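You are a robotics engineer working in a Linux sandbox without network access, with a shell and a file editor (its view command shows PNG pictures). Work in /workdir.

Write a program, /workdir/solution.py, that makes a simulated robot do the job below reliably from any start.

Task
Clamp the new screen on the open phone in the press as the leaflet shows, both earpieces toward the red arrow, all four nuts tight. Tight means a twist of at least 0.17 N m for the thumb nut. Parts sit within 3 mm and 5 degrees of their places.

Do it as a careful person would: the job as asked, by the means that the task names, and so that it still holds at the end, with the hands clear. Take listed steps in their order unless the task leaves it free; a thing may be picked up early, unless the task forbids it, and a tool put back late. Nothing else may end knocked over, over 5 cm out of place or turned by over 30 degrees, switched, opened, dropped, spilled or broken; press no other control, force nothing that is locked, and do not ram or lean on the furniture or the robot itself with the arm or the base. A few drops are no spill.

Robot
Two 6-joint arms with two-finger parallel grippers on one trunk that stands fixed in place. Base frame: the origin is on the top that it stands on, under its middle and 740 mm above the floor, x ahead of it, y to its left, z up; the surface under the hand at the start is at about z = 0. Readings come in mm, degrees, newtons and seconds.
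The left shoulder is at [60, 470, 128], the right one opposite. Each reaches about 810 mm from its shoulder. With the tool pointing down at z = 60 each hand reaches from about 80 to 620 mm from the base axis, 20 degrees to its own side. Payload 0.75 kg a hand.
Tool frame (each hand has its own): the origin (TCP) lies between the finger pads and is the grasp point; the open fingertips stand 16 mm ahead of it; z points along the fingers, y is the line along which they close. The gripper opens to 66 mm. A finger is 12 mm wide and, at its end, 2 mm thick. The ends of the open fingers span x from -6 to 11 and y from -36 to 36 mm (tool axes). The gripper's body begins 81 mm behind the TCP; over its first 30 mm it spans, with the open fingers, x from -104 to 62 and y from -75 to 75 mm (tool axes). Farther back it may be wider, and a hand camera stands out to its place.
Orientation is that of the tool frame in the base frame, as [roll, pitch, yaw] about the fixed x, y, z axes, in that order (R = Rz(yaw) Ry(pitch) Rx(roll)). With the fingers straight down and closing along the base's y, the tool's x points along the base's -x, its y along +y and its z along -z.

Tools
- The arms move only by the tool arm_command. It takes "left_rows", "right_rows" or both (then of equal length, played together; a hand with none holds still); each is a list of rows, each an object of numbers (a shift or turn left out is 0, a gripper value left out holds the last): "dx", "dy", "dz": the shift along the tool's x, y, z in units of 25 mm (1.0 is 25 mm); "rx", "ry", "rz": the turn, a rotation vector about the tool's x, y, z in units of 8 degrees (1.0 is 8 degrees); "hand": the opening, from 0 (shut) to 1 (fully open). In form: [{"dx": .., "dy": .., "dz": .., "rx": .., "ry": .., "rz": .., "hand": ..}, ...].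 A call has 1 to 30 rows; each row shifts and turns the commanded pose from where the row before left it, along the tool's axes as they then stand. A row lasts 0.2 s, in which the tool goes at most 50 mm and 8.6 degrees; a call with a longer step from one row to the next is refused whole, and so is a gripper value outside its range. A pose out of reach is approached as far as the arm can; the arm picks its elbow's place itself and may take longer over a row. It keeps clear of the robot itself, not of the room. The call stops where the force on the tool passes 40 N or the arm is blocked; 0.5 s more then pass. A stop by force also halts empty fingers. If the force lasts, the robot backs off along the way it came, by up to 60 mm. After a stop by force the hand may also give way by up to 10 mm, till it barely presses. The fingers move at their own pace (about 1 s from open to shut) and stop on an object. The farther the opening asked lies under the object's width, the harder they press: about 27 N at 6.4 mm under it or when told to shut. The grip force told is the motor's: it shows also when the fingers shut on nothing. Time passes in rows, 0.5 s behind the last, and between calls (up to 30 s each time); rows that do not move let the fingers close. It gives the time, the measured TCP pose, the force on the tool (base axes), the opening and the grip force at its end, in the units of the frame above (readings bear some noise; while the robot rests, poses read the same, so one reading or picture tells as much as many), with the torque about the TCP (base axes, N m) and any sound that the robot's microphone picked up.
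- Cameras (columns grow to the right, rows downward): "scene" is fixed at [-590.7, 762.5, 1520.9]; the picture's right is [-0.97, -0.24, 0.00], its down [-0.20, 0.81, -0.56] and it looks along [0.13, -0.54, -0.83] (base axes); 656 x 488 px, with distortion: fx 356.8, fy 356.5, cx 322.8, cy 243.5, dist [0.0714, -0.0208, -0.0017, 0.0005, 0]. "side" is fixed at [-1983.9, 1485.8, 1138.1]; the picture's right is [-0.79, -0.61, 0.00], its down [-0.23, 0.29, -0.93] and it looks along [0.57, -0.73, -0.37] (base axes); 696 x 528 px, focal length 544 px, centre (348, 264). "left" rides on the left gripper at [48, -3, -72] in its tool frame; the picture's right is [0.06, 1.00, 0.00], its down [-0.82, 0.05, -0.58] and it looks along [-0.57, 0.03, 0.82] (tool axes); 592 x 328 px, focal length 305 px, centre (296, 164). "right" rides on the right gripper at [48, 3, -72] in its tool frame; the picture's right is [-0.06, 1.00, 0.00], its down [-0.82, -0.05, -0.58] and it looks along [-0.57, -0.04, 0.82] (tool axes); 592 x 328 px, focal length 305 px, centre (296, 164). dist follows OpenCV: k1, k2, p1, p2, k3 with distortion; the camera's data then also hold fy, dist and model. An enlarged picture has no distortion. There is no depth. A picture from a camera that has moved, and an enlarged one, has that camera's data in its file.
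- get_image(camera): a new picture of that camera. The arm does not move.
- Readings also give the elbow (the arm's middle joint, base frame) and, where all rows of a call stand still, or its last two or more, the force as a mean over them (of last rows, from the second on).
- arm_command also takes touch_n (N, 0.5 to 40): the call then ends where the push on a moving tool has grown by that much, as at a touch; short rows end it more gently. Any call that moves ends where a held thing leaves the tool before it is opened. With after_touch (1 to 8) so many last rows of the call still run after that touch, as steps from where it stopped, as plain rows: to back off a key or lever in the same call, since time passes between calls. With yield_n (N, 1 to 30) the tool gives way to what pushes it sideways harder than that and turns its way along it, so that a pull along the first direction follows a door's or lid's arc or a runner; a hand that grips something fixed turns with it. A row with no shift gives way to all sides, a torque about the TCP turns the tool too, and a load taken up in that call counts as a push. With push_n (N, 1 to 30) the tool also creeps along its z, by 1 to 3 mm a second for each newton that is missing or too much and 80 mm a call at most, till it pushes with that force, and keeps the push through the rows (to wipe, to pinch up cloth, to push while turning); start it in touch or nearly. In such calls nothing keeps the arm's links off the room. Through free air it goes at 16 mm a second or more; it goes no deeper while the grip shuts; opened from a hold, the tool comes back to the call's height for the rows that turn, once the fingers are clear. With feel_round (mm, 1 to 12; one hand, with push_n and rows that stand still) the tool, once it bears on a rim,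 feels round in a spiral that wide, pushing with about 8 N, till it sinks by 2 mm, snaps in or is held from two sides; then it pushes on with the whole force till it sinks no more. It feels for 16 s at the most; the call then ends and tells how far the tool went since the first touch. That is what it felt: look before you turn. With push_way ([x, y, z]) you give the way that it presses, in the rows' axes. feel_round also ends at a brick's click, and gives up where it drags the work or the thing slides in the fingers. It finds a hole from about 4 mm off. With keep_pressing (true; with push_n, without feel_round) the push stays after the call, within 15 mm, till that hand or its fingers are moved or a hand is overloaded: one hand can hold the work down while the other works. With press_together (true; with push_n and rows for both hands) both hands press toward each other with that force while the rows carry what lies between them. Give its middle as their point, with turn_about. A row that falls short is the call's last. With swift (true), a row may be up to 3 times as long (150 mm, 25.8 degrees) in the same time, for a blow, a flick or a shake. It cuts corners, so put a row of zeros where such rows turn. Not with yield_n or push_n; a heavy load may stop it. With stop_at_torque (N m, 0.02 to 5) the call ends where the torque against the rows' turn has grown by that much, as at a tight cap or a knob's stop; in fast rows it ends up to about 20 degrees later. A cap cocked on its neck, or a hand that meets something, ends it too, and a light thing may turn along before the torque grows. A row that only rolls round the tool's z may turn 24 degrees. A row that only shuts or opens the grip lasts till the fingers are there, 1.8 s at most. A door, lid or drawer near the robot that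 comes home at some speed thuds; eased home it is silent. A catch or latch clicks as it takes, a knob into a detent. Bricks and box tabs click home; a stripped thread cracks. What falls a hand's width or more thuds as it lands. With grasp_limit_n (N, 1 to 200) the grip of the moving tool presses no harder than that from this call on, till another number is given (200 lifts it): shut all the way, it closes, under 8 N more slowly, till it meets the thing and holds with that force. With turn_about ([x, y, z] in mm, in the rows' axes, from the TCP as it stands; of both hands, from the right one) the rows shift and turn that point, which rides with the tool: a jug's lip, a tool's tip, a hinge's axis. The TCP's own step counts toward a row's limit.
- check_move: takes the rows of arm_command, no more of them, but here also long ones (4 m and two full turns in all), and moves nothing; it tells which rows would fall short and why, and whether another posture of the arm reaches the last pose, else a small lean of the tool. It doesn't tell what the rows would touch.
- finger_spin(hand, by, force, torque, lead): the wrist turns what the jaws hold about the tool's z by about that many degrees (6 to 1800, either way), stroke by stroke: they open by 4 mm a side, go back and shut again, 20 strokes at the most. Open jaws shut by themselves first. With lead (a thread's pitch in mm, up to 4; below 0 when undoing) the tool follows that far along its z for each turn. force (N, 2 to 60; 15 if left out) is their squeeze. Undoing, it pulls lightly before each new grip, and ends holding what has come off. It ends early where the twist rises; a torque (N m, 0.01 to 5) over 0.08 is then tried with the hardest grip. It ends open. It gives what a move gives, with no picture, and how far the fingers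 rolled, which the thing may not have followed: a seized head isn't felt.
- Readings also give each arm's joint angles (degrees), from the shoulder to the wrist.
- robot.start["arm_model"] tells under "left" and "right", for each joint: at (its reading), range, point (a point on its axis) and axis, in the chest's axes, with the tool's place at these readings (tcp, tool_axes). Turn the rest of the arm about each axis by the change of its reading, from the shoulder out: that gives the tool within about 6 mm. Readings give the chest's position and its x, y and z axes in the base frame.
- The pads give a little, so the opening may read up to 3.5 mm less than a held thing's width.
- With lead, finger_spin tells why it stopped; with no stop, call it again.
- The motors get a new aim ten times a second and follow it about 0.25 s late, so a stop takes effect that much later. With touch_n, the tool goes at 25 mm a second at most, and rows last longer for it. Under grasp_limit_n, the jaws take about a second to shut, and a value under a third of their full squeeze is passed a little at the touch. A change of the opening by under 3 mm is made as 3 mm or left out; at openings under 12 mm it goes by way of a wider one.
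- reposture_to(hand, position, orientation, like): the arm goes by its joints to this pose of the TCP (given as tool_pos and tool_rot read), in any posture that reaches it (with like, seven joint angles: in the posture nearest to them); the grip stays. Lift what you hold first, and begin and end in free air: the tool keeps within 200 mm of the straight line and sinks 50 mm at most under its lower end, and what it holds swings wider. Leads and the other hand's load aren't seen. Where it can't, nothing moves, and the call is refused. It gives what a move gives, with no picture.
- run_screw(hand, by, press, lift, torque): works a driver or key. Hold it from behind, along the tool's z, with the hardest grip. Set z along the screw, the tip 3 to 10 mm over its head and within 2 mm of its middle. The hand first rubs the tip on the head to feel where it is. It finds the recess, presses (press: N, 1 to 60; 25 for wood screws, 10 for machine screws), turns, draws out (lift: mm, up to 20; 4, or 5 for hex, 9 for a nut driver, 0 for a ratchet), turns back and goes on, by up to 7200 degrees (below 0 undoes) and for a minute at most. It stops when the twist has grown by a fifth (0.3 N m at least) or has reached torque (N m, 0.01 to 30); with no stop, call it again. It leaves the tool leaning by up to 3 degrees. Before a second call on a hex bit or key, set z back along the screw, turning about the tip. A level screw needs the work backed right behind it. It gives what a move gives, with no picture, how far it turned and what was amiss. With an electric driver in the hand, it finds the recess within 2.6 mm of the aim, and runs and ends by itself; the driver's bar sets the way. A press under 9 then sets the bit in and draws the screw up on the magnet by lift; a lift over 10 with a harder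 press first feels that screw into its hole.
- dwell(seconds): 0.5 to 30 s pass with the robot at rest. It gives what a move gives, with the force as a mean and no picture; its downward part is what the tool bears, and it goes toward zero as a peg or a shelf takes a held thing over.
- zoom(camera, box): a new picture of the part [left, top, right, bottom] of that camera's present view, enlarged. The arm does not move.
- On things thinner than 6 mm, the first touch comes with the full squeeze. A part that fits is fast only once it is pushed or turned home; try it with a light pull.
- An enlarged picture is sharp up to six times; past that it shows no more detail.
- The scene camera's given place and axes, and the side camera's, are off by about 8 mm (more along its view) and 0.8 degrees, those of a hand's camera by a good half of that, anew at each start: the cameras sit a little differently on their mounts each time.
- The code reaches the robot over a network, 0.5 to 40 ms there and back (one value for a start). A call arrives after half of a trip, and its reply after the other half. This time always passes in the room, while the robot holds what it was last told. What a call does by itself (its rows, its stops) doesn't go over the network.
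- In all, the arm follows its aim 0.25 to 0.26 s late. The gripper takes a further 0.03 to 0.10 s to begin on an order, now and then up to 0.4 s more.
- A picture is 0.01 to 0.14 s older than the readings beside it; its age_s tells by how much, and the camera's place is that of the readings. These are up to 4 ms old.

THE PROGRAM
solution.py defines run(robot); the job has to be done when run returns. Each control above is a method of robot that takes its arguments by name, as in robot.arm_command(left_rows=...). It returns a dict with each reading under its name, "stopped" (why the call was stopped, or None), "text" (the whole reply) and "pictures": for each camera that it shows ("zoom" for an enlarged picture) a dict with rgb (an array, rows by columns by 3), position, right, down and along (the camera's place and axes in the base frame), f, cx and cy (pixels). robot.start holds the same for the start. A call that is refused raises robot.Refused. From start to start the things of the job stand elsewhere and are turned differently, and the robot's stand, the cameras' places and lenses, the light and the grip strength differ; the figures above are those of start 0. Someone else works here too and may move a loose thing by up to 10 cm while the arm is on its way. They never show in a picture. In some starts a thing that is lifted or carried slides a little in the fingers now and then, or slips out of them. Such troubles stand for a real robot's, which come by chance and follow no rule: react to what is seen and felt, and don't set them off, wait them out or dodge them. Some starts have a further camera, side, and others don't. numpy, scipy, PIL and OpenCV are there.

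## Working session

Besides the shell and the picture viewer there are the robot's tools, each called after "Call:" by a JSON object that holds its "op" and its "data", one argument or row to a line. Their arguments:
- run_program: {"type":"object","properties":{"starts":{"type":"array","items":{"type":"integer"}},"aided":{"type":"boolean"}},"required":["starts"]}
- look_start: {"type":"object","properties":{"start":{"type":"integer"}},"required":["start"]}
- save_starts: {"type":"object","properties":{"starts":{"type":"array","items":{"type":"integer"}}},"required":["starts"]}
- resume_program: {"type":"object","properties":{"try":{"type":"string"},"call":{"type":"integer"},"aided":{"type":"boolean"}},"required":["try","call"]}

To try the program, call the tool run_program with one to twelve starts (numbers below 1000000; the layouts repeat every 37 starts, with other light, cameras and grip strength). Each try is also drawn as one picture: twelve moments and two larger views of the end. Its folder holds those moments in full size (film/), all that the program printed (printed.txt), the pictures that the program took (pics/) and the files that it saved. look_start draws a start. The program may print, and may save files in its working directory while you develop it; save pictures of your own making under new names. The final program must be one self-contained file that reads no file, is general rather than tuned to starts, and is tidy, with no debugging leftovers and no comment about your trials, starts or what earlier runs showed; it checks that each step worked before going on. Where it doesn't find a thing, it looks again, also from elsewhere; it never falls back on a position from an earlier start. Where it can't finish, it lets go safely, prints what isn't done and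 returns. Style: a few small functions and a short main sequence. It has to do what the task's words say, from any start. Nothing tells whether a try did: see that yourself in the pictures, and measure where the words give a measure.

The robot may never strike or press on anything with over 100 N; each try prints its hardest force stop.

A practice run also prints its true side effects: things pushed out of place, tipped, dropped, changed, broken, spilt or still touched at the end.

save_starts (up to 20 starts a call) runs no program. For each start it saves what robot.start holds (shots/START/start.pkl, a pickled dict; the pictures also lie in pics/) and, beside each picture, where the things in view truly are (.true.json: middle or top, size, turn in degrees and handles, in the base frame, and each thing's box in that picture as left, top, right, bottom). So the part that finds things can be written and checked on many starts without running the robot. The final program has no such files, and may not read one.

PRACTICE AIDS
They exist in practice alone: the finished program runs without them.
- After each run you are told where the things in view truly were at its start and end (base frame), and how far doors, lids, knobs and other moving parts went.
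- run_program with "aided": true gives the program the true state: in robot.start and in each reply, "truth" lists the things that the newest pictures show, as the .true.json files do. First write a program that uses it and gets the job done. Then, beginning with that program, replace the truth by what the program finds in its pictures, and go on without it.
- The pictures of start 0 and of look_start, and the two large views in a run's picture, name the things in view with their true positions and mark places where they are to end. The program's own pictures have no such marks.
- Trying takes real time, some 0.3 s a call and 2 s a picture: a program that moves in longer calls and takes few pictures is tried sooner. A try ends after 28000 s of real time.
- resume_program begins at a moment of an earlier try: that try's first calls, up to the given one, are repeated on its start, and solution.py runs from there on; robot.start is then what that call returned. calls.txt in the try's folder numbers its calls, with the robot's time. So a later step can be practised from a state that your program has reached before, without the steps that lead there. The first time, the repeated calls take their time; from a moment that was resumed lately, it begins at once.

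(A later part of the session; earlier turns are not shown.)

```bash
cd /workdir/dev; ls; wc -l src/*.py; cat build.sh; cat mk.py; cat mock.py
```

```text
a1.py
a10.py
a11.py
a12.py
a13.py
a14.py
a15.py
a16.py
a17.py
a2.py
a3.py
a4.py
a5.py
a6.py
a7.py
a8.py
a9.py
b1.py
b10.py
b11.py
b12.py
b2.py
b3.py
b4.py
b5.py
b6.py
b7.py
b8.py
b9.py
build.sh
c1.py
c2.py
c3.py
c4.py
c5.py
c6.py
d1.py
d10.py
d11.py
d12.py
d13.py
d14.py
d15.py
d16.py
d2.py
d3.py
d4.py
d5.py
d6.py
d7.py
d8.py
d9.py
e1.py
e2.py
e3.py
e4.py
e5.py
e6.py
e7.py
e8.py
e9.py
ed.py
f1.py
f2.py
f3.py
f4.py
f5.py
g1.py
g2.py
g3.py
kin.py
lib.py
mk.py
mkres.py
mock.py
n1.py
nl.sh
pl.py
res.py
sight014.pkl
src
src_019
top.py
v0.py
x0.py
x1.py
x2.py
x3.py
x4.py
x5.py
x6.py
  122 src/10_geometry.py
   18 src/11_debug.py
   71 src/15_shapes.py
   73 src/16_parts.py
  147 src/20_edges.py
  234 src/30_arm.py
   79 src/40_calibrate.py
   89 src/50_world.py
   51 src/55_search.py
  157 src/60_bench.py
   99 src/65_stock.py
   80 src/66_survey.py
  193 src/70_handling.py
  125 src/75_nuts.py
  138 src/80_job.py
 1676 total
#!/bin/bash
# usage: build.sh [experiment.py]
cd /workdir/dev; cat src/*.py $1 > ../solution.py; python3 -m py_compile ../solution.py && wc -l ../solution.py
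# dry run against the kinematic mock, with vision stubbed out
from d6 import *
import lib, mock
from mock import Mock
class M(Mock):
    Refused=KeyError
    def dwell(s,seconds):s.r['clock']+=seconds;return s.rep()
    def arm_command(s,**k):
        r=Mock.arm_command(s,**k)
        for h in('left','right'): r[h+'_ft_torque']=[0,0,.3]
        return r
    def rep(s):
        for h in('left','right'): s.r[h+'_ft_torque']=[0,0,.3]
        return Mock.rep(s)
K={k.name:k for k in PARTS+[PRESS,STUD,RACK,TRAY,LEAFLET]}
def world(st):
    b,V,T,D,un,fx=mk(st);th,fx=pickle.load(open(f'/tmp/stock{st}.pkl','rb'))
    b.things=[Thing(K[n],p) for n,p in th];b.fixtures=b.fixtures[:8]+[Thing(K[n],p) for n,p in fx]
    m=b.robot=M(D['start'])
    for a in b.arms: a.robot=m;a.read(m.rep());a.aim=a.q
    b.studs=[stud_frame(b,t.pose) for t in b.fixtures if t.kind is STUD]
    return b
lib.refit=lambda *a:True;lib.identify=lambda *a:True;lib.check_grip=lambda *a:None;lib.refit_hold=lambda *a:0
Arm.aim_for=lambda s,q,w:q;Arm.close_up=lambda s,p:None
if __name__=='__main__':
  for st in map(int,sys.argv[1:]):
    L=[];lib.log=lambda *a:L.append(a);b=world(st);t0=time.time();out=[]
    try:
        *stack,nuts=assembly(b.press,b.studs)
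        for step,fn in [(s,install) for s in stack]+[(nuts,clamp)]:
            for i in range(14):
                n=len(L);t1=time.time();r=fn(b,*step)
                for a in L[n:]:
                    if a[0] in('PICK','ASIDE'):out.append('%s%s:%s'%('' if a[0]=='PICK' else 'ASIDE ',a[1][-4:],a[2][0]))
                    if a[0]=='  grip' and (abs(a[1][4])>1 or abs(a[1][3])>1):out[-1]+='(p%d)'%norm(a[1][3:5])
                    if 'rooms' in a[0] and max(a[1])<8:out.append('room%d'%max(a[1]))
                if time.time()-t1>8:out.append('%ds'%(time.time()-t1))
                if r:break
            else: raise Trouble('endless')
    except Trouble as e: out.append('TROUBLE '+str(e))
    print('==',st,[round(lean_of(s)) for s in b.studs if lean_of(s)>.5],'%.0fs'%(time.time()-t0),' '.join(out),flush=True)
from lib import *
import json
class Mock:
    def __init__(s,start):
        s.start=start;s.r=dict(start);s.P={h:rd(start,h) for h in('left','right')};s.r['stopped']=None;s.r['text']='';s.r['clock']=0
    def rep(s):
        for h,P in s.P.items(): s.r[h+'_tool_pos']=P[:3,3];s.r[h+'_tool_rot']=Rotation.from_matrix(P[:3,:3]).as_euler('xyz',degrees=True)
        return dict(s.r)
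    def arm_command(s,**k):
        for h in s.P:
            for r in k.get(h+'_rows',[]):
                s.P[h]=s.P[h]@pose([r.get(a,0)*25 for a in('dx','dy','dz')],[r.get(a,0)*8 for a in('rx','ry','rz')]);s.r['clock']+=.2
                if 'hand' in r:s.r[h+'_opening']=r['hand']*66
        s.r['clock']+=.5;return s.rep()
    def reposture_to(s,hand,position,orientation,like):
        s.P[hand]=pose(position,Rotation.from_euler('xyz',orientation,degrees=True).as_rotvec(degrees=True));return s.rep()
KINDS={'press bed':BED,'open phone':PHONE,'new screen':SCREEN,'press pad':PAD,'pressure plate':PLATE,'clamp bar':BAR,'thumb nut':NUT,'guide pin':PIN}
def truth_pose(t):
    y=t['yaw']+(90 if t['name']=='clamp bar' else 180)
    return pose(t['centre'])@flat(yaw=y)@pose(turn=(t['tilt'],0,0))@flat(z=t['size'][2]/2)
def truths(s):
    out=[]
    for f in glob.glob(f'/workdir/shots/{s}/pics/*.true.json'):
        T=json.load(open(f));T=T if isinstance(T,list) else T.get('things',T)
        for t in T:
            if not any(t['name']==u['name'] and t['centre']==u['centre'] for u in out):out.append(t)
    return out
def bench(s):
    st=pickle.load(open(f'/workdir/shots/{s}/start.pkl','rb'));b=Bench(Mock(st));T=truths(s)
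    c=np.array([t for t in T if t['name']=='new screen'][0]['centre'])*[1,1,0]+[-42,-219,18];press=b.press=flat(*c,90)
    b.fixtures+=[Thing(PRESS,press),Thing(RACK,press@flat(-225,-110,-4)),Thing(TRAY,press@flat(255,-40,-12))]+[Thing(STUD,press@flat(*at,STUD_HEIGHT)) for at in STUDS]
    L=[t for t in T if t['name']=='leaflet'][0]['centre'];b.fixtures.append(Thing(LEAFLET,flat(*L,-90)@pose(turn=(54,0,0))))
    b.things=[Thing(KINDS[t['name']],truth_pose(t)) for t in T if t['name'] in KINDS and t['name']!='guide pin']
    b.things+=[Thing(PIN,press@flat(-169-38*i,-132,30)) for i in range(4)]
    return b
def log(*a):print(*a)
import lib;lib.log=log
if __name__=='__main__':
  for s in map(int,sys.argv[1:]):
    b=bench(s);print('==',s,b.press[:2,3]);of=lambda k:[t for t in b.things if t.kind is k and not t.seated];todo=[(PIN,b.press@flat(*at,32),22,PITCHES) for at in HOLES];z=0
    for k in(BED,PHONE,SCREEN,PAD,PLATE):todo.append((k,b.press@flat(z=z+k.size[2]),STUD_HEIGHT-z+8,PITCHES));z+=k.size[2]
    todo+=[(BAR,b.press@flat(x,0,45,90),25,PITCHES) for x in(38.3,-38.3)]+[(NUT,b.press@flat(*at,59),15,(0,)) for at in STUDS];out=[]
    for k,tg,lift,ps in todo:
        if not of(k):continue
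        t=of(k)[0];t0=time.time();P=b.plan(t,tg[None],lift,pitches=ps);dt=time.time()-t0
        if P:
            arm,g,o,T=P;d=twist(inv(DOWN)@inv(flat(yaw=yaw_of(g@DOWN)))@g);out.append(f'{k.name[-5:]}:{arm.side[0]} p{d[4]:.0f} o{o:.0f} z{g[2,3]:.1f} {dt:.1f}s')
            V=b.vantages(arm,t.pose[:3,3]);b.travel(arm,raised(t.pose@g,20),o);arm.load=t;arm.hold=inv(g);b.travel(arm,arm.leaned(raised(T@g,lift)));arm.load=None
            if len(V)<6:out.append(f'V{len(V)}')
        else: out.append(f'{k.name[-5:]}:NONE{t.pose[:3,3].round()} {dt:.1f}s')
        t.pose=tg;t.seated=True
    print(' | '.join(out))
```

```bash
cd /workdir/dev; cat src/10_geometry.py src/11_debug.py src/15_shapes.py src/16_parts.py src/20_edges.py
```

```text
"""Clamp a new screen on an open phone in the screen press.

Units are mm and degrees; a pose is a 4 x 4 matrix.  The pose of a thing is
that of the middle of its top face, with x along its length and z up.
"""
import collections
import contextlib
import functools
import itertools
import re

import cv2
import numpy as np
from scipy.ndimage import gaussian_filter1d
from scipy.optimize import least_squares
from scipy.spatial.transform import Rotation

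inv = np.linalg.inv
norm = np.linalg.norm


class Trouble(Exception):
    """A step did not work out."""


# ---------------------------------------------------------------- geometry

def pose(xyz=(0, 0, 0), turn=(0, 0, 0)):
    """The pose with this position and this rotation vector."""
    result = np.eye(4)
    result[:3, :3] = cv2.Rodrigues(np.radians(np.asarray(turn, float)))[0]
    result[:3, 3] = xyz
    return result


def flat(x=0, y=0, z=0, yaw=0):
    return pose((x, y, z), (0, 0, yaw))


def twist(frame):
    """Position and rotation vector of a pose, as six numbers."""
    return np.r_[frame[:3, 3], Rotation.from_matrix(frame[:3, :3]).as_rotvec(degrees=True)]


def apply(frame, points):
    return points @ frame[:3, :3].T + frame[:3, 3]


def raised(frame, height):
    return flat(z=height) @ frame


def yaw_of(frame):
    return np.degrees(np.arctan2(frame[1, 0], frame[0, 0]))


def lean_of(frame):
    return np.degrees(np.arccos(np.clip(frame[2, 2], -1, 1)))


def apart(a, b):
    """Horizontal distance between two poses."""
    return norm(a[:2, 3] - b[:2, 3])


def on_axis(axis, frame):
    """A pose, set straight and centred on the z axis of another."""
    local = inv(axis) @ frame
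    return axis @ flat(z=local[2, 3], yaw=yaw_of(local))


def unit(vectors):
    return vectors / (norm(vectors, axis=-1, keepdims=True) + 1e-12)


def about(axis, degrees):
    """Rotation matrices about one coordinate axis, for any array of angles."""
    angle = np.radians(degrees)
    i, j = (axis + 1) % 3, (axis + 2) % 3
    result = np.zeros(np.shape(angle) + (3, 3))
    result[..., axis, axis] = 1
    result[..., i, i] = result[..., j, j] = np.cos(angle)
    result[..., j, i] = np.sin(angle)
    result[..., i, j] = -np.sin(angle)
    return result


class Linkage:
    """Forward and inverse kinematics of one arm; both take arrays of cases."""

    def __init__(self, model, chest):
        shoulder, elbow, wrist = np.array(model['point'])[[1, 3, 5]]
        rise = elbow - shoulder
        self.shoulder = shoulder + chest
        self.upper, self.fore, self.hand = norm(rise), norm(wrist - elbow), norm(model['tcp'] - wrist)
        ahead = rise[:2] @ unit((wrist - shoulder)[:2])
        self.crank = np.degrees(np.arctan2(ahead, rise[2])) - model['at'][1]
        self.limits = np.delete(model['range'], 2, 0).T

    def forward(self, q):
        waist = about(2, q[..., 0])
        upper = waist @ about(1, q[..., 1] + self.crank)
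        fore = waist @ about(1, q[..., 1] + q[..., 2] - 90)
        tool = fore @ about(0, q[..., 3]) @ about(1, q[..., 4]) @ about(0, q[..., 5]) @ about(1, 90)
        result = np.zeros(q.shape[:-1] + (4, 4))
        result[..., :3, :3], result[..., 3, 3] = tool, 1
        result[..., :3, 3] = (self.shoulder + self.upper * upper[..., 2]
                              + self.fore * fore[..., 0] + self.hand * tool[..., 2])
        return result

    def inverse(self, tool):
        x, y, z = np.moveaxis(tool[..., :3, 3] - self.hand * tool[..., :3, 2] - self.shoulder, -1, 0)
        cosine = (x * x + y * y + z * z - self.upper ** 2 - self.fore ** 2) / (2 * self.upper * self.fore)
        bend = np.arccos(np.clip(cosine, -1, 1))
        slope = (np.arctan2(np.hypot(x, y), z)
                 - np.arctan2(self.fore * np.sin(bend), self.upper + self.fore * np.cos(bend)))
        waist = np.arctan2(y, x)
        fore = about(2, np.degrees(waist)) @ about(1, np.degrees(slope + bend) - 90)
        m = fore.swapaxes(-1, -2) @ tool[..., :3, :3] @ about(1, -90)
        q = np.stack([waist, slope, bend, np.arctan2(m[..., 1, 0], -m[..., 2, 0]),
                      np.arccos(np.clip(m[..., 0, 0], -1, 1)), np.arctan2(m[..., 0, 1], m[..., 0, 2])], -1)
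        return np.degrees(q) + [0, -self.crank, self.crank, 0, 0, 0]


import pickle, time
_OUT = []
def log(*a):
    if not _OUT: _OUT.append(open('out.txt', 'w')); np.set_printoptions(precision=2, suppress=True, linewidth=220)
    print(*a, file=_OUT[0], flush=True)
def tail(reply): return ' | '.join(l for l in reply['text'].split('\n') if not l.startswith(('left_', 'right_', 'chest', 'clock')))[:500]
DATA = []
def pack(v): return dict(side=v.arm.side, q=v.q, opening=v.opening, rgb=v.rgb.round().astype(np.uint8), f=v.f, cx=v.centre[0], cy=v.centre[1])
KEEP = {}
def names(things): return [(o.kind.name, o.kind.size, o.kind.radius, o.pose) for o in things]

def odd(arm, reply):
    lines = [l for l in reply['text'].split('\n') if l.strip() and not l.startswith(('left_', 'right_', 'chest', 'clock')) and 'joints allow' not in l]
    if lines and not reply['stopped']: log('TEXT', ' | '.join(lines)[:200], reply['clock'])
    force = norm(reply[arm.side + '_contact_force'])
    if force > 30: log('FORCE %.0f' % force, arm.q.round(), reply['clock'])


# ---------------------------------------------------------------- what the things look like
# A shape takes the eye's place in the thing's frame and gives the edges that show from there:
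# rows of point, tangent, outward direction and colour step from inside to outside (zero: any).

GAMMA, FAINTEST_EDGE, EDGE_NOISE, SEARCH_REACH = 2.4, 2.5, .8, 60
ANY, DARK = np.zeros(3), np.ones(3) / 3
RED, GREEN, BLUE, YELLOW = np.array([[-1, .5, .5], [.5, -1, .5], [.7, 0, -.7], [-.5, -.5, 1]])
WOOD = np.array([-.7, 0, .7])
UP = np.array([0, 0, 1.])

PRESS_TOP, STUD_HEIGHT, PIN_HEIGHT = 18, 52.4, 32
HOLES = [(y, x) for y in (66.8, -66.8) for x in (14.5, -14.5)]
STUDS = [(y, x) for y in (38.3, -38.3) for x in (32.8, -32.8)]
SCREWS = [(y, x) for y in (90, -90) for x in (50, -50)]
ARROW = np.array([[80, -16, 1.5], [96, 0, 1.5], [80, 16, 1.5]])
FINGER_HULL = np.array([[x, y, z] for z, xs, ys in ((17, (-7, 9), (-.5, 3)), (-45, (-36, 28), (-1, 22)))
                        for x in xs for y in ys], float)


def edges(points, tangents, outward, tint):
    return np.hstack(np.broadcast_arrays(points, tangents, outward, tint))


def line(a, b, count, outward=None, tint=ANY):
    a, b = np.array(a, float), np.array(b, float)
    points = a + (np.arange(count)[:, None] + 1) / (count + 1) * (b - a)
    return edges(points, unit(b - a), np.cross(unit(b - a), UP) if outward is None else outward, tint)


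def arc(centre, radius, count, tint=ANY, start=0, sweep=360):
    turns = about(2, start + (np.arange(count) + .5) / count * sweep)
    return edges(centre + radius * turns[:, :, 0], turns[:, :, 1], turns[:, :, 0], tint)


def oblong(length, width, radius, pitch, tint=ANY):
    """A rectangle with round corners."""
    parts = []
    for quarter, (a, b) in enumerate([(length / 2, width / 2), (width / 2, length / 2)] * 2):
        turn = about(2, 90 * quarter)
        parts += [line(turn @ [a, radius - b, 0], turn @ [a, b - radius, 0], int(2 * (b - radius) / pitch), tint=tint),
                  arc(turn @ [a - radius, b - radius, 0], radius, int(radius / pitch + 1), tint, 90 * quarter, 90)]
    return np.vstack(parts)


def facing(rim, eye):
    """Which edges of a top face have their side wall turned to the eye."""
    return ((eye - rim[:, :3]) * rim[:, 6:9]).sum(1) > 0


def lowered(rim, depth):
    return rim - np.eye(12)[2] * depth


PRESS_RIM = oblong(200, 120, 6.5, 4, DARK)
PRESS_MARKS = np.vstack([arc((*at, 0), 5.6, 14, DARK) for at in HOLES]
                        + [arc((*at, 1.1), 2.7, 8, -DARK) for at in SCREWS]
                        + [line(ARROW[i - 1], ARROW[i], 8, tint=RED) for i in range(3)])


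def press_shape(eye):
    return np.vstack([PRESS_RIM[~facing(PRESS_RIM, eye)], PRESS_MARKS])


def finger_shape(opening):
    one = np.vstack([line((17.1, 12.2, -20), (9.7, -.4, 14), 14, [1, 0, 0], DARK),
                     line((7.5, 0, 16.4), (-1.8, 0, 16.4), 10, [0, -1, 0], DARK),
                     line((-1.8, 0, 16.4), (-9.8, 0, -30), 20, [0, -1, 0], DARK)]) + np.eye(12)[1] * opening / 2
    both = np.vstack([one, one * np.r_[[1, -1, 1] * 3, 1, 1, 1]])
    return lambda eye: both


def prism(rim, height):
    """The outline of a convex prism under a rim."""
    up = np.eye(12)[8]
    return lambda eye: np.vstack([rim[facing(rim, eye) != (eye[2] > 0)] + up,
                                  lowered(rim[facing(rim, eye) != (eye[2] < -height)], height) - up])


def flanks(eye, radius, top, bottom, count, tint):
    """The two lines along which a cylinder's wall turns out of sight."""
    angle = np.degrees(np.arctan2(eye[1], eye[0]) + np.arccos(min(radius / norm(eye[:2]), 1)) * np.array([1, -1]))
    return np.vstack([line(radius * out + top * UP, radius * out + bottom * UP, count, out, tint)
                      for out in about(2, angle)[:, :, 0]])


def placed(shape, frame):
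    """A shape as it stands in another frame."""
    def there(eye):
        points, tangents, outward, tints = np.split(shape(apply(inv(frame), eye)), 4, 1)
        return edges(apply(frame, points), tangents @ frame[:3, :3].T, outward @ frame[:3, :3].T, tints)
    return there


def patch(left, right, near, far, tint, pitch=4):
    """A rectangle printed on a top face."""
    return oblong(right - left, far - near, .5, pitch, tint) + np.r_[(left + right) / 2, (near + far) / 2, np.zeros(10)]


def face(*parts):
    """A shape that looks the same from everywhere above it."""
    rows = np.vstack(parts)
    return lambda eye: rows


def slab_shape(tint, width=57.4, marks=()):
    return face(oblong(121.5, width, 7, 3, tint), *marks)


PHONE_MARKS = [lowered(mark, -.2) for mark in (patch(-43.6, 22.9, -22.5, 8.3, -DARK), patch(48.7, 53.9, -10.2, 10.2, -DARK, 2),
                                               patch(-57.4, 57.4, -25.7, 25.7, DARK))]
SCREEN_MARKS = [patch(-54.5, 44.1, -25.5, 25.5, DARK, 3), patch(49.8, 53.4, -10.3, 10.3, DARK, 2)]
BAR_TOP = face(oblong(89.6, 17.6, 2, 2, YELLOW), *[arc((x, 0, 0), 4, 14, DARK) for x in (32.8, -32.8)])
NUT_CORNERS = 12.54 * about(2, np.arange(12) * 30)[:, :, 0]
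NUT_HEAD_HEIGHT = 10.4
NUT_HEAD = prism(np.vstack([line(NUT_CORNERS[i - 1], NUT_CORNERS[i], 4, tint=DARK) for i in range(12)]), NUT_HEAD_HEIGHT)
NUT_BORE, NUT_COLLAR = arc((0, 0, 0), 3.33, 16), arc((0, 0, -14), 7, 24)
PIN_FLAT = arc((0, 0, 0), 3.62, 16)


def nut_shape(eye):
    parts = [NUT_HEAD(eye)]
    slope = (eye[2] + 7) / norm(eye)
    if slope > .3:
        parts.append(NUT_BORE)
    if slope < -.3:
        parts += [NUT_COLLAR, lowered(NUT_BORE, 14)]
    if abs(slope) < .6:
        parts.append(flanks(eye, 12.3, 0, -NUT_HEAD_HEIGHT, 6, DARK))
    if abs(slope) <= .3:
        parts += [NUT_COLLAR[facing(NUT_COLLAR, eye) != (slope < 0)], flanks(eye, 7, -11.5, -14, 2, ANY)]
    return np.vstack(parts)


def pin_shape(length):
    """A pin that shows this far down from its top."""
    body = prism(arc((0, 0, 0), 5, 24), length - 2.2)
    return lambda eye: np.vstack([lowered(body(eye + 2.2 * UP), 2.2), PIN_FLAT,
                                  flanks(eye, 5, -2.2, -length, 14, ANY)])


LEAFLET_FOOT = face(line((-210, 0, 0), (210, 0, 0), 28, tint=-DARK),
                    line((210, 0, 0), (210, 30, 0), 12, tint=-DARK), line((-210, 30, 0), (-210, 0, 0), 12, tint=-DARK))


# ---------------------------------------------------------------- fitting shapes to pictures

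class View:
    """A picture of a hand camera, with the readings that it was taken at."""

    def __init__(self, arm, picture, scale=1):
        self.arm, self.q, self.opening, scale = arm, arm.q, arm.opening, min(scale, 1)
        self.rgb = cv2.resize(picture['rgb'].astype(np.float32), None, fx=scale, fy=scale, interpolation=cv2.INTER_AREA)
        self.f, self.centre = scale * picture['f'], scale * np.array([picture['cx'], picture['cy']])
        self.blockers = []  # things that may stand in front of what is looked for
        self.size = np.array(self.rgb.shape[1::-1])
        self.place()

    def place(self):
        """Set the camera's pose by the arm's present calibration, and mask the fingers."""
        self.tool = self.arm.tool_at(self.q)
        self.pose = self.tool @ self.arm.mount
        self.free = np.ones(self.rgb.shape[:2], np.uint8)
        for side in (1, -1):
            self.hide(apply(self.tool, (FINGER_HULL + [0, self.opening / 2, 0]) * [1, side, 1]))

    def hide(self, points):
        """Mask the convex body that these points span."""
        hull = cv2.convexHull(self.project(points).round().astype(np.int32))
        cv2.fillConvexPoly(self.free, hull, 0)
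        cv2.polylines(self.free, [hull], True, 0, 5)

    def project(self, points):
        local = (points - self.pose[:3, 3]) @ self.pose[:3, :3]
        return local[..., :2] / np.maximum(local[..., 2:], 5) * self.f + self.centre

    def shows(self, pixels):
        at = np.clip(pixels, 3, self.size - 4)
        return (at == pixels).all(-1) & (self.free[at[..., 1].astype(int), at[..., 0].astype(int)] > 0)


def sample(image, pixels):
    grid = (pixels - .5).astype(np.float32)
    return cv2.remap(image, grid[..., 0], grid[..., 1], cv2.INTER_LINEAR, borderMode=cv2.BORDER_REPLICATE)


def outline_in(view, shape, frame):
    """Where a shape's edges should show: points, pixels, outward normals and colour steps."""
    points, tangents, outward, tints = np.split(shape(apply(inv(frame), view.pose[:3, 3])), 4, 1)
    pixels, ahead, outside = (view.project(apply(frame, points + .1 * d)) for d in (0, tangents, outward))
    normals = unit(ahead - pixels)[:, ::-1] * [1, -1]
    normals *= np.sign(((outside - pixels) * normals).sum(1, keepdims=True))
    seen = view.shows(pixels)
    if view.blockers:
        places = apply(frame, points)
        rays = places + np.arange(2, 70, 2.5)[:, None, None] * unit(view.pose[:3, 3] - places)
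        seen &= np.min([thing.distance(rays) for thing in view.blockers], axis=(0, 1)) > .8
    return points[seen], pixels[seen], normals[seen], tints[seen]


def edge_strength(view, pixels, normals, tints, reach):
    """Colour profiles across the expected edges, and how well each step in them matches."""
    steps = np.arange(-reach, reach + .01, .5)
    across = pixels[:, None] + steps[:, None] * normals[:, None]
    along = normals[:, None, ::-1] * [1, -1]
    profile = sum(sample(view.rgb, across + k * along) for k in (-1.2, 0, 1.2)) / 3
    slope = gaussian_filter1d(profile, 1.6, axis=1, order=1, mode='nearest') * 2
    signed = (slope * tints[:, None]).sum(2)
    strength = np.where(tints.any(1, keepdims=True), signed, norm(slope, axis=2) / 1.7)
    return steps, profile, slope, strength / np.sqrt(profile.mean(2) / 100 + .2)


def find_edges(view, pixels, normals, tints, reach):
    """For each expected edge: how far along its normal it lies, and whether one was found."""
    steps, profile, slope, strength = edge_strength(view, pixels, normals, tints, reach + 2)
    peaks = (strength >= np.roll(strength, 1, 1)) & (strength >= np.roll(strength, -1, 1))
    best = (np.sqrt(np.maximum(strength, 0)) * peaks * np.exp(-(steps / reach) ** 2)).argmax(1)
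    each = np.arange(len(best))
    light = ((profile / 255) ** GAMMA * slope[each, best][:, None]).sum(2)  # blur is even only in linear light
    rise = gaussian_filter1d(light, 1.6, axis=1, order=1, mode='nearest')
    top = np.where(abs(np.arange(len(steps)) - best[:, None]) <= 2, rise, -np.inf).argmax(1).clip(1, len(steps) - 2)
    a, b, c = (rise[each, top + k] for k in (-1, 0, 1))
    shift = steps[top] + .5 * np.clip(.5 * (a - c) / np.minimum(a - 2 * b + c, -1e-9), -1, 1)
    return shift, strength[each, best] > FAINTEST_EDGE


def pixel_slopes(view, frame, points, pixels, normals):
    """How far each edge moves in the picture per mm or degree that its shape moves."""
    nudged = [view.project(apply(frame @ pose(d[:3], d[3:]), points)) for d in np.eye(6) * .01]
    return ((np.array(nudged) - pixels) * normals).sum(2).T * 100


class Fit:
    """A shape's pose fitted to its edges in some views.

    doubt is the spread of the guess along and about the shape's own axes;
    match is the share of the edges that were found where they belong, worst that share in the poorest view.
    """

    def __init__(self, shape, guess, views, doubt, reaches=(6, 4, 2.5, 2), search=True):
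        self.shape, self.views, self.pose, self.match, self.worst, self.count = shape, views, guess, 0, 0, 0
        self.information = prior = np.diag(1 / np.asarray(doubt, float) ** 2)
        if search:
            self.search(np.asarray(doubt))
        for reach in reaches:
            parts = [self.equations(view, reach) for view in views]
            rows = np.vstack(parts)
            if len(rows) < 12:
                return
            slopes, shifts, found = rows[:, :6], rows[:, 6], rows[:, 7]
            moved, step = twist(inv(guess) @ self.pose), np.zeros(6)
            for width in reach * np.array([.7, .5, .35, .25, .2]):
                weights = found / (1 + ((shifts - slopes @ step) / width) ** 2) ** 2 / (EDGE_NOISE * reach / 2) ** 2
                self.information = slopes.T @ (slopes * weights[:, None]) + prior
                step = np.linalg.solve(self.information, slopes.T @ (weights * shifts) - prior @ moved)
            self.pose = self.pose @ pose(step[:3], step[3:])
        hits = [part[:, 7] * (abs(part[:, 6] - part[:, :6] @ step) < .9) for part in parts if len(part)]
        self.count, self.worst = sum(map(np.sum, hits)), min(map(np.mean, hits))
        self.match = self.count / len(rows)

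    def equations(self, view, reach):
        points, pixels, normals, tints = outline_in(view, self.shape, self.pose)
        if not len(points):
            return np.zeros((0, 8))
        return np.c_[(pixel_slopes(view, self.pose, points, pixels, normals), *find_edges(view, pixels, normals, tints, reach))]

    def search(self, doubt):
        """Move to where the shape lies on the strongest edges, out of ever closer clouds of poses."""
        slopes, strengths = [], []
        for view in self.views:
            points, pixels, normals, tints = outline_in(view, self.shape, self.pose)
            if len(points):
                slopes.append(pixel_slopes(view, self.pose, points, pixels, normals))
                strengths.append(edge_strength(view, pixels, normals, tints, SEARCH_REACH)[3])
        if not slopes:
            return
        slopes, strengths = np.vstack(slopes), np.clip(np.vstack(strengths), 0, 3 * FAINTEST_EDGE)
        cloud = np.random.default_rng(0).normal(size=(6000, 6)) * doubt
        moves = np.vstack([np.zeros(6), cloud])
        for blur, closer in ((5, .3), (3, .1), (2, .04), (1.5, 0)):
            at = np.clip(2 * (moves @ slopes.T + SEARCH_REACH) + .5, 0, 4 * SEARCH_REACH).astype(int)
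            score = gaussian_filter1d(strengths, blur, axis=1)[np.arange(len(slopes)), at].mean(1)
            best = moves[np.argsort(.04 * ((moves / doubt) ** 2).sum(1) - score)[:30]]
            moves = np.vstack([best, np.repeat(best, 80, 0) + closer * cloud[:80 * len(best)]])
        self.pose = self.pose @ pose(best[0, :3], best[0, 3:])

    @property
    def merit(self):
        """The match, less where it rests on few edges."""
        return self.match * self.count / (self.count + 6)
```

```bash
cd /workdir/dev; cat src/30_arm.py src/40_calibrate.py
```

```text
# ---------------------------------------------------------------- moving an arm

DOWN = pose(turn=(0, 180, 0))
FULL_OPENING = 66
TRAVEL_ELBOW, WORK_ELBOW = 45, 35  # least bends: in a straighter arm, the joints' friction reads as a collision
DESCENT = np.array([1, 1, 1, 1, -1, 1])  # the side from which each joint runs up to an exact pose
RUN_UP = DESCENT * [.45, .6, .6, .6, .6, .8]
FINEST_SCALE = 4.5  # pixels per mm


def tool_pose(readings, side):
    turn = Rotation.from_euler('xyz', readings[side + '_tool_rot'], degrees=True)
    return pose(readings[side + '_tool_pos'], turn.as_rotvec(degrees=True))


def camera_pose(picture):
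    turn = Rotation.from_matrix(np.transpose([picture['right'], picture['down'], picture['along']]))
    return pose(picture['position'], turn.as_rotvec(degrees=True))


def rows_through(frames):
    steps = [twist(inv(a) @ b) / [25, 25, 25, 8, 8, 8] for a, b in zip(frames, frames[1:])]
    return [dict(zip(('dx', 'dy', 'dz', 'rx', 'ry', 'rz'), step.tolist())) for step in steps]


class Arm:
    """One arm.  Poses are true ones; q (measured) and aim (commanded) are the motors' angles."""

    def __init__(self, robot, side):
        start = robot.start
        self.robot, self.side = robot, side
        self.links = Linkage(start['arm_model'][side], np.array(start['chest position']))
        self.stated_mount = inv(tool_pose(start, side)) @ camera_pose(start['pictures'][side])
        self.mount, self.offsets, self.base = self.stated_mount, np.zeros(6), np.eye(4)
        self.read(start)
        self.aim = self.q
        self.bias = np.zeros(6)  # what the aim needs on top of sag and friction, as learned on the way
        self.shift = np.zeros(3)  # what the aim needs to bring a flat part between the pins, likewise
        self.verdicts = {}
        self.load = self.hold = None  # the thing in the hand, and its pose in the tool's frame

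    def read(self, reply):
        self.reply = reply
        self.q = self.links.inverse(tool_pose(reply, self.side))
        self.opening = reply[self.side + '_opening']

    def heed(self, reply):
        """Take in the reply to a move; False if the move was cut short."""
        self.read(reply)
        if reply['stopped']:
            self.aim = self.q
            log('STOP', reply['stopped'][:90], self.tool[:3, 3], self.q.round(), reply['clock'])
            if self.load and 'left the tool' in reply['stopped']:
                raise Trouble('the %s slipped out of the fingers' % self.load.kind.name)
        odd(self, reply)
        return not reply['stopped'] and 'short' not in reply['text']

    def tool_at(self, q):
        return self.base @ self.links.forward(q + self.offsets)

    def joints_for(self, tool):
        return self.links.inverse(inv(self.base) @ tool) - self.offsets

    @property
    def tool(self):
        return self.tool_at(self.q)

    def reaches(self, tool, elbow=TRAVEL_ELBOW):
        q = self.joints_for(tool)
        low, high = self.links.limits
        straight = np.minimum(q[..., 2], q[..., 2] + self.offsets[2]) < elbow
        return ((q > low + 8) & (q < high - 8)).all(-1) & ~straight & (q[..., 4] > 15) & (abs(q[..., 3]) < 80)

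    def keeps_clear(self, tool):
        """Whether the robot lets the hand come down to a pose, with some room to its own base."""
        inward = (self.links.shoulder - tool[:3, 3]) * [1, 1, 0]
        key = tuple((twist(tool) / 6).round())
        if norm(inward) < 230 and key not in self.verdicts:
            goal = pose(4 * unit(inward)) @ tool
            aims = np.vstack([np.linspace(self.aim, self.joints_for(raised(goal, 40)), 5), self.joints_for(goal)])
            reply = self.robot.check_move(**{self.side + '_rows': rows_through(self.links.forward(aims))})
            self.verdicts[key] = not re.search(r'short: row (\d, )*[45]', reply['text'])
        return self.verdicts.get(key, True)

    def aim_for(self, q, way):
        """The aim that brings the joints to q against their sag and friction, going this way."""
        lever = (2 * self.links.upper * np.sin(np.radians(q[1] + self.links.crank))
                 + 1.3 * self.links.fore * np.sin(np.radians(q[1] + q[2])))
        sag = np.array([0, -.1 - .00175 * lever, -.28, 0, -.1, .1])
        play = np.array([.14, .62 + .00085 * abs(lever), .5, .17, .22, .25])
        return q + sag + way * play

    def jump(self, aim):
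        """Set the aim outright.  Over a short way this lands more exactly than rows do."""
        goal = self.links.forward(aim)
        turn = Rotation.from_matrix(goal[:3, :3]).as_euler('xyz', degrees=True)
        try:
            reply = self.robot.reposture_to(hand=self.side, position=goal[:3, 3].tolist(), orientation=turn.tolist(),
                                            like=list(self.reply[self.side + '_joint angles']))
        except self.robot.Refused as e:
            log('JUMP REFUSED', e)
            reply = self.robot.arm_command(**{self.side + '_rows': self.rows([aim])[:30]})
        self.aim = aim
        self.heed(reply)

    def sync(self):
        """Stay, and make the aim known again after a call that moved it."""
        self.aim = self.q
        self.jump(self.aim_for(self.q, 0))

    def rows(self, aims):
        """The rows that lead through these aims."""
        fine = [self.aim]
        for aim in aims:
            step = twist(inv(self.links.forward(fine[-1])) @ self.links.forward(aim))
            fine += list(np.linspace(fine[-1], aim, 2 + int(max(norm(step[:3]) / 46, norm(step[3:]) / 8.2)))[1:])
        self.aim = fine[-1]
        return rows_through(self.links.forward(np.array(fine)))

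    def play(self, rows, **limits):
        """False if the robot stopped on the way."""
        for first in range(0, len(rows), 30):
            if not self.heed(self.robot.arm_command(**{self.side + '_rows': rows[first:first + 30]}, **limits)):
                if not self.reply['stopped']: log('SHORT', tail(self.reply))
                self.sync()
                return False
        return True

    def roll(self, degrees, **limits):
        """Turn the last joint alone; False if the robot stopped on the way."""
        count = 1 + int(abs(degrees) / 23.9)
        self.aim = self.aim + degrees * np.eye(6)[5]
        return self.play([dict(rz=float(degrees) / count / 8)] * count, **limits)

    def follow(self, path, opening=None):
        """Take the joints through a list of angles; False if the robot stopped on the way."""
        aims, before, way = [], self.q, np.zeros(6)
        for q in path:
            way = np.where(abs(q - before) > .04, np.sign(q - before), way)
            aims.append(self.aim_for(q, way))
            before = q
        rows = self.rows(aims)
        if opening is not None:
            rows[0]['hand'] = min(opening / FULL_OPENING, 1)
        return self.play(rows)

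    def rest(self):
        """Let the arm come to rest where it is, with no joint on the point of slipping."""
        self.follow([self.q])

    def set_fingers(self, opening):
        self.rest()
        self.play([dict(hand=min(opening / FULL_OPENING, 1))])

    def leaned(self, tool, elbow=TRAVEL_ELBOW):
        """The pose, leaned outward as far as the arm needs to reach it."""
        axis = np.cross(unit((tool[:3, 3] - self.links.shoulder) * [1, 1, 0]), UP)
        options = np.array([pose(turn=axis * lean) @ tool for lean in range(31)])
        options[:, :3, 3] = tool[:3, 3]
        return options[self.reaches(options, elbow).argmax()]

    def course(self, start, goal, pace=40):
        """The joints' angles from pose to pose, by pace mm a row, never lower than the straight way."""
        first, last = self.joints_for(start), self.joints_for(goal)
        count = 1 + int(max(norm(goal[:3, 3] - start[:3, 3]) / pace, abs(last - first).max() / 16))
        frames = self.tool_at(np.linspace(first, last, count + 1)[1:])
        line = np.linspace(start[:3, 3], goal[:3, 3], count + 1)[1:]
        if apart(start, goal) < 80:
            frames[:, :3, 3] = line
        else:
            frames[:, 2, 3] = np.maximum(frames[:, 2, 3], line[:, 2])
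        return list(self.joints_for(frames))

    def glide(self, goal, pace=40, opening=None):
        return self.follow(self.course(self.tool, goal, pace), opening)

    def rise(self, height, pace=3):
        return self.glide(raised(self.tool, height), pace)

    def step(self, tool):
        """Make one exact move down to a pose; returns how far each joint is from there."""
        q = self.joints_for(tool)
        way = np.sign(q - self.q) * (abs(q - self.q) > .05)
        self.jump(self.aim_for(q, way) + self.bias * (way == DESCENT))
        self.read(self.robot.dwell(seconds=.5))
        return q - self.q

    def learn(self, lag):
        self.bias = np.clip(self.bias + lag, -.7, .7)

    def hover(self, goal, within, point=np.zeros(3)):
        """Come down on a pose in free air, until a point of the tool meets its place."""
        for attempt in range(7):
            self.jump(self.aim_for(self.joints_for(goal) - RUN_UP, -DESCENT))
            lag = self.step(goal)
            miss = apply(goal, point) - apply(self.tool, point)
            log('   hover', miss, 'lag', lag, 'bias', self.bias)
            if norm(miss[:2]) < within * (1 + attempt / 5) and abs(miss[2]) < 1.2:
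                return
            self.learn(lag * (.5 if attempt else .9))
        if norm(miss[:2]) > 3 or abs(miss[2]) > 7:
            raise Trouble('the %s hand does not get to its place' % self.side)

    def sink(self, goal, stride=7):
        """Go straight down to a pose in steps; False if something is in the way."""
        height = self.tool[2, 3] - goal[2, 3]
        for left in np.linspace(height, 0, 2 + int(abs(height) / stride))[1:]:
            lag = self.step(raised(goal, left))
            short = self.tool[2, 3] - goal[2, 3] - left
            log('   sink', round(left, 1), (raised(goal, left) - self.tool)[:3, 3], self.reply[self.side + '_contact_force'])
            if short > 5:
                return False
            if short < 2.2:
                self.learn(lag * [0, .3, .3, 0, .3, 0])
        if short > 2.2:
            self.step(raised(goal, -2.5))
        return self.tool[2, 3] - goal[2, 3] < 2.2

    def picture(self):
        self.rest()
        return View(self, self.robot.get_image(camera=self.side)['pictures'][self.side])

    def close_up(self, points):
        """An enlarged picture that shows these points."""
        self.rest()
        whole = View(self, self.robot.start['pictures'][self.side])
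        pixels = np.clip(whole.project(points), 0, whole.size)
        half = whole.size / 2 * np.clip((np.ptp(pixels, axis=0) / whole.size).max(), 1 / 4, 1)
        middle = np.clip((pixels.min(0) + pixels.max(0)) / 2, half, whole.size - half)
        box = [int(round(edge)) for edge in np.r_[middle - half, middle + half]]
        picture = self.robot.zoom(camera=self.side, box=box)['pictures']['zoom']
        return View(self, picture, FINEST_SCALE * norm(points.mean(0) - whole.pose[:3, 3]) / picture['f'])


# ---------------------------------------------------------------- calibration

def sight(shape, guess, view, doubt):
    """A shape's pose as one view's camera sees it, and the weights for errors against that."""
    rough = Fit(shape, guess, [view], doubt, (9, 6, 4))
    fit = Fit(shape, rough.pose, [view], np.array(doubt) * 3, (4, 2.5, 2), search=False)
    spread = inv(fit.information) + np.diag([.15, .15, .15, .04, .04, .04]) ** 2
    return fit, (view, inv(view.pose) @ fit.pose, np.linalg.cholesky(inv(spread)).T)


def sight_press(view, press):
    """The sighting of the press in a view, or None."""
    fit, sighting = sight(press_shape, press, view, (12, 12, 6, 2.5, 2.5, 3))
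    return sighting if fit.match > .75 and fit.count > 70 else None


def sight_fingers(views):
    """The sighting of the open fingers, which stand still while the rest blurs in the views' mean."""
    first = views[0]
    light = np.mean([(view.rgb / 255) ** GAMMA for view in views], 0)
    mean = View(first.arm, dict(rgb=light ** (1 / GAMMA) * 255, f=first.f, cx=first.centre[0], cy=first.centre[1]))
    mean.free[:] = 1
    fit, sighting = sight(finger_shape(np.mean([view.opening for view in views])), mean.tool, mean, (6, 6, 6, .35, .35, .35))
    return sighting if fit.match > .7 else None


def calibrate(press, sightings, fingers):
    """Fit the arms' joint offsets and camera mounts to their sightings; returns the press's pose."""
    arms = list(sightings)
    doubt = np.r_[30, 30, 10, [1.2, 1.2, 1.2, 4, 4, 4, 5, 5, 5, .5, .5, .5, 1, 1, 1, .5, .5] * len(arms)]

    def adopt(x):
        for arm, part in zip(arms, x[3:].reshape(-1, 17)):
            arm.offsets, arm.mount = part[:6], pose(part[6:9], part[9:12]) @ arm.stated_mount
            arm.base = pose(arm.links.shoulder + part[12:15], (*part[15:], 0)) @ pose(-arm.links.shoulder)
        return flat(*press[:2, 3] + x[:2], PRESS_TOP, yaw_of(press) + x[2])

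    def errors(x):
        at, result = adopt(x), [x / doubt]
        for arm in arms:
            views, seen, weights = zip(*sightings[arm])
            misses = inv(arm.tool_at(np.array([view.q for view in views])) @ arm.mount @ np.array(seen)) @ at
            misses = np.c_[misses[:, :3, 3], Rotation.from_matrix(misses[:, :3, :3]).as_rotvec(degrees=True)]
            result.append((np.array(weights) @ misses[..., None]).ravel())
            if fingers.get(arm):
                result.append(fingers[arm][2] @ twist(inv(arm.mount @ fingers[arm][1])))
        return np.concatenate(result)

    best = least_squares(errors, np.zeros(len(doubt)), x_scale=doubt)
    best = least_squares(errors, best.x, x_scale=doubt, loss='soft_l1', f_scale=2)
    log('calibration', best.x, 'cost', best.cost, len(best.fun))
    return adopt(best.x)


def vantage(arm, point, yaw, pitch, roll, distance):
    """The tool's pose with a point at a distance from the camera, in the free middle of its picture."""
    tool = flat(yaw=yaw) @ DOWN @ pose(turn=(roll, pitch, 0))
    return pose(point - apply(tool @ arm.mount, distance * unit(np.array([0, -.2, 1])))) @ tool


def bearing(arm, point):
    x, y = point[:2] - arm.links.shoulder[:2]
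    return np.degrees(np.arctan2(y, x))


def calibration_poses(arm, press, count=9):
    """Poses that look at the press, as unlike each other as the arm can reach."""
    point = press[:3, 3]
    cases = np.array(list(itertools.product(range(-120, 121, 20), (-20, 0, 20), (-18, 0, 18), (175, 230))))
    poses = np.array([vantage(arm, point, bearing(arm, point) + yaw, *rest) for yaw, *rest in cases])
    x, y, z = poses[:, :3, 3].T
    good = arm.reaches(poses) & arm.reaches(raised(poses, 15)) & (z > 105) & (x < point[0] + 90) & (x > 165)
    cases, poses = cases[good] / [40, 20, 18, 70], poses[good]
    chosen = [norm(cases - [0, 0, 0, 2.5], axis=1).argmin()]
    while len(chosen) < count:
        chosen.append(norm(cases[:, None] - cases[chosen], axis=2).min(1).argmax())
    return poses[sorted(chosen)]
```

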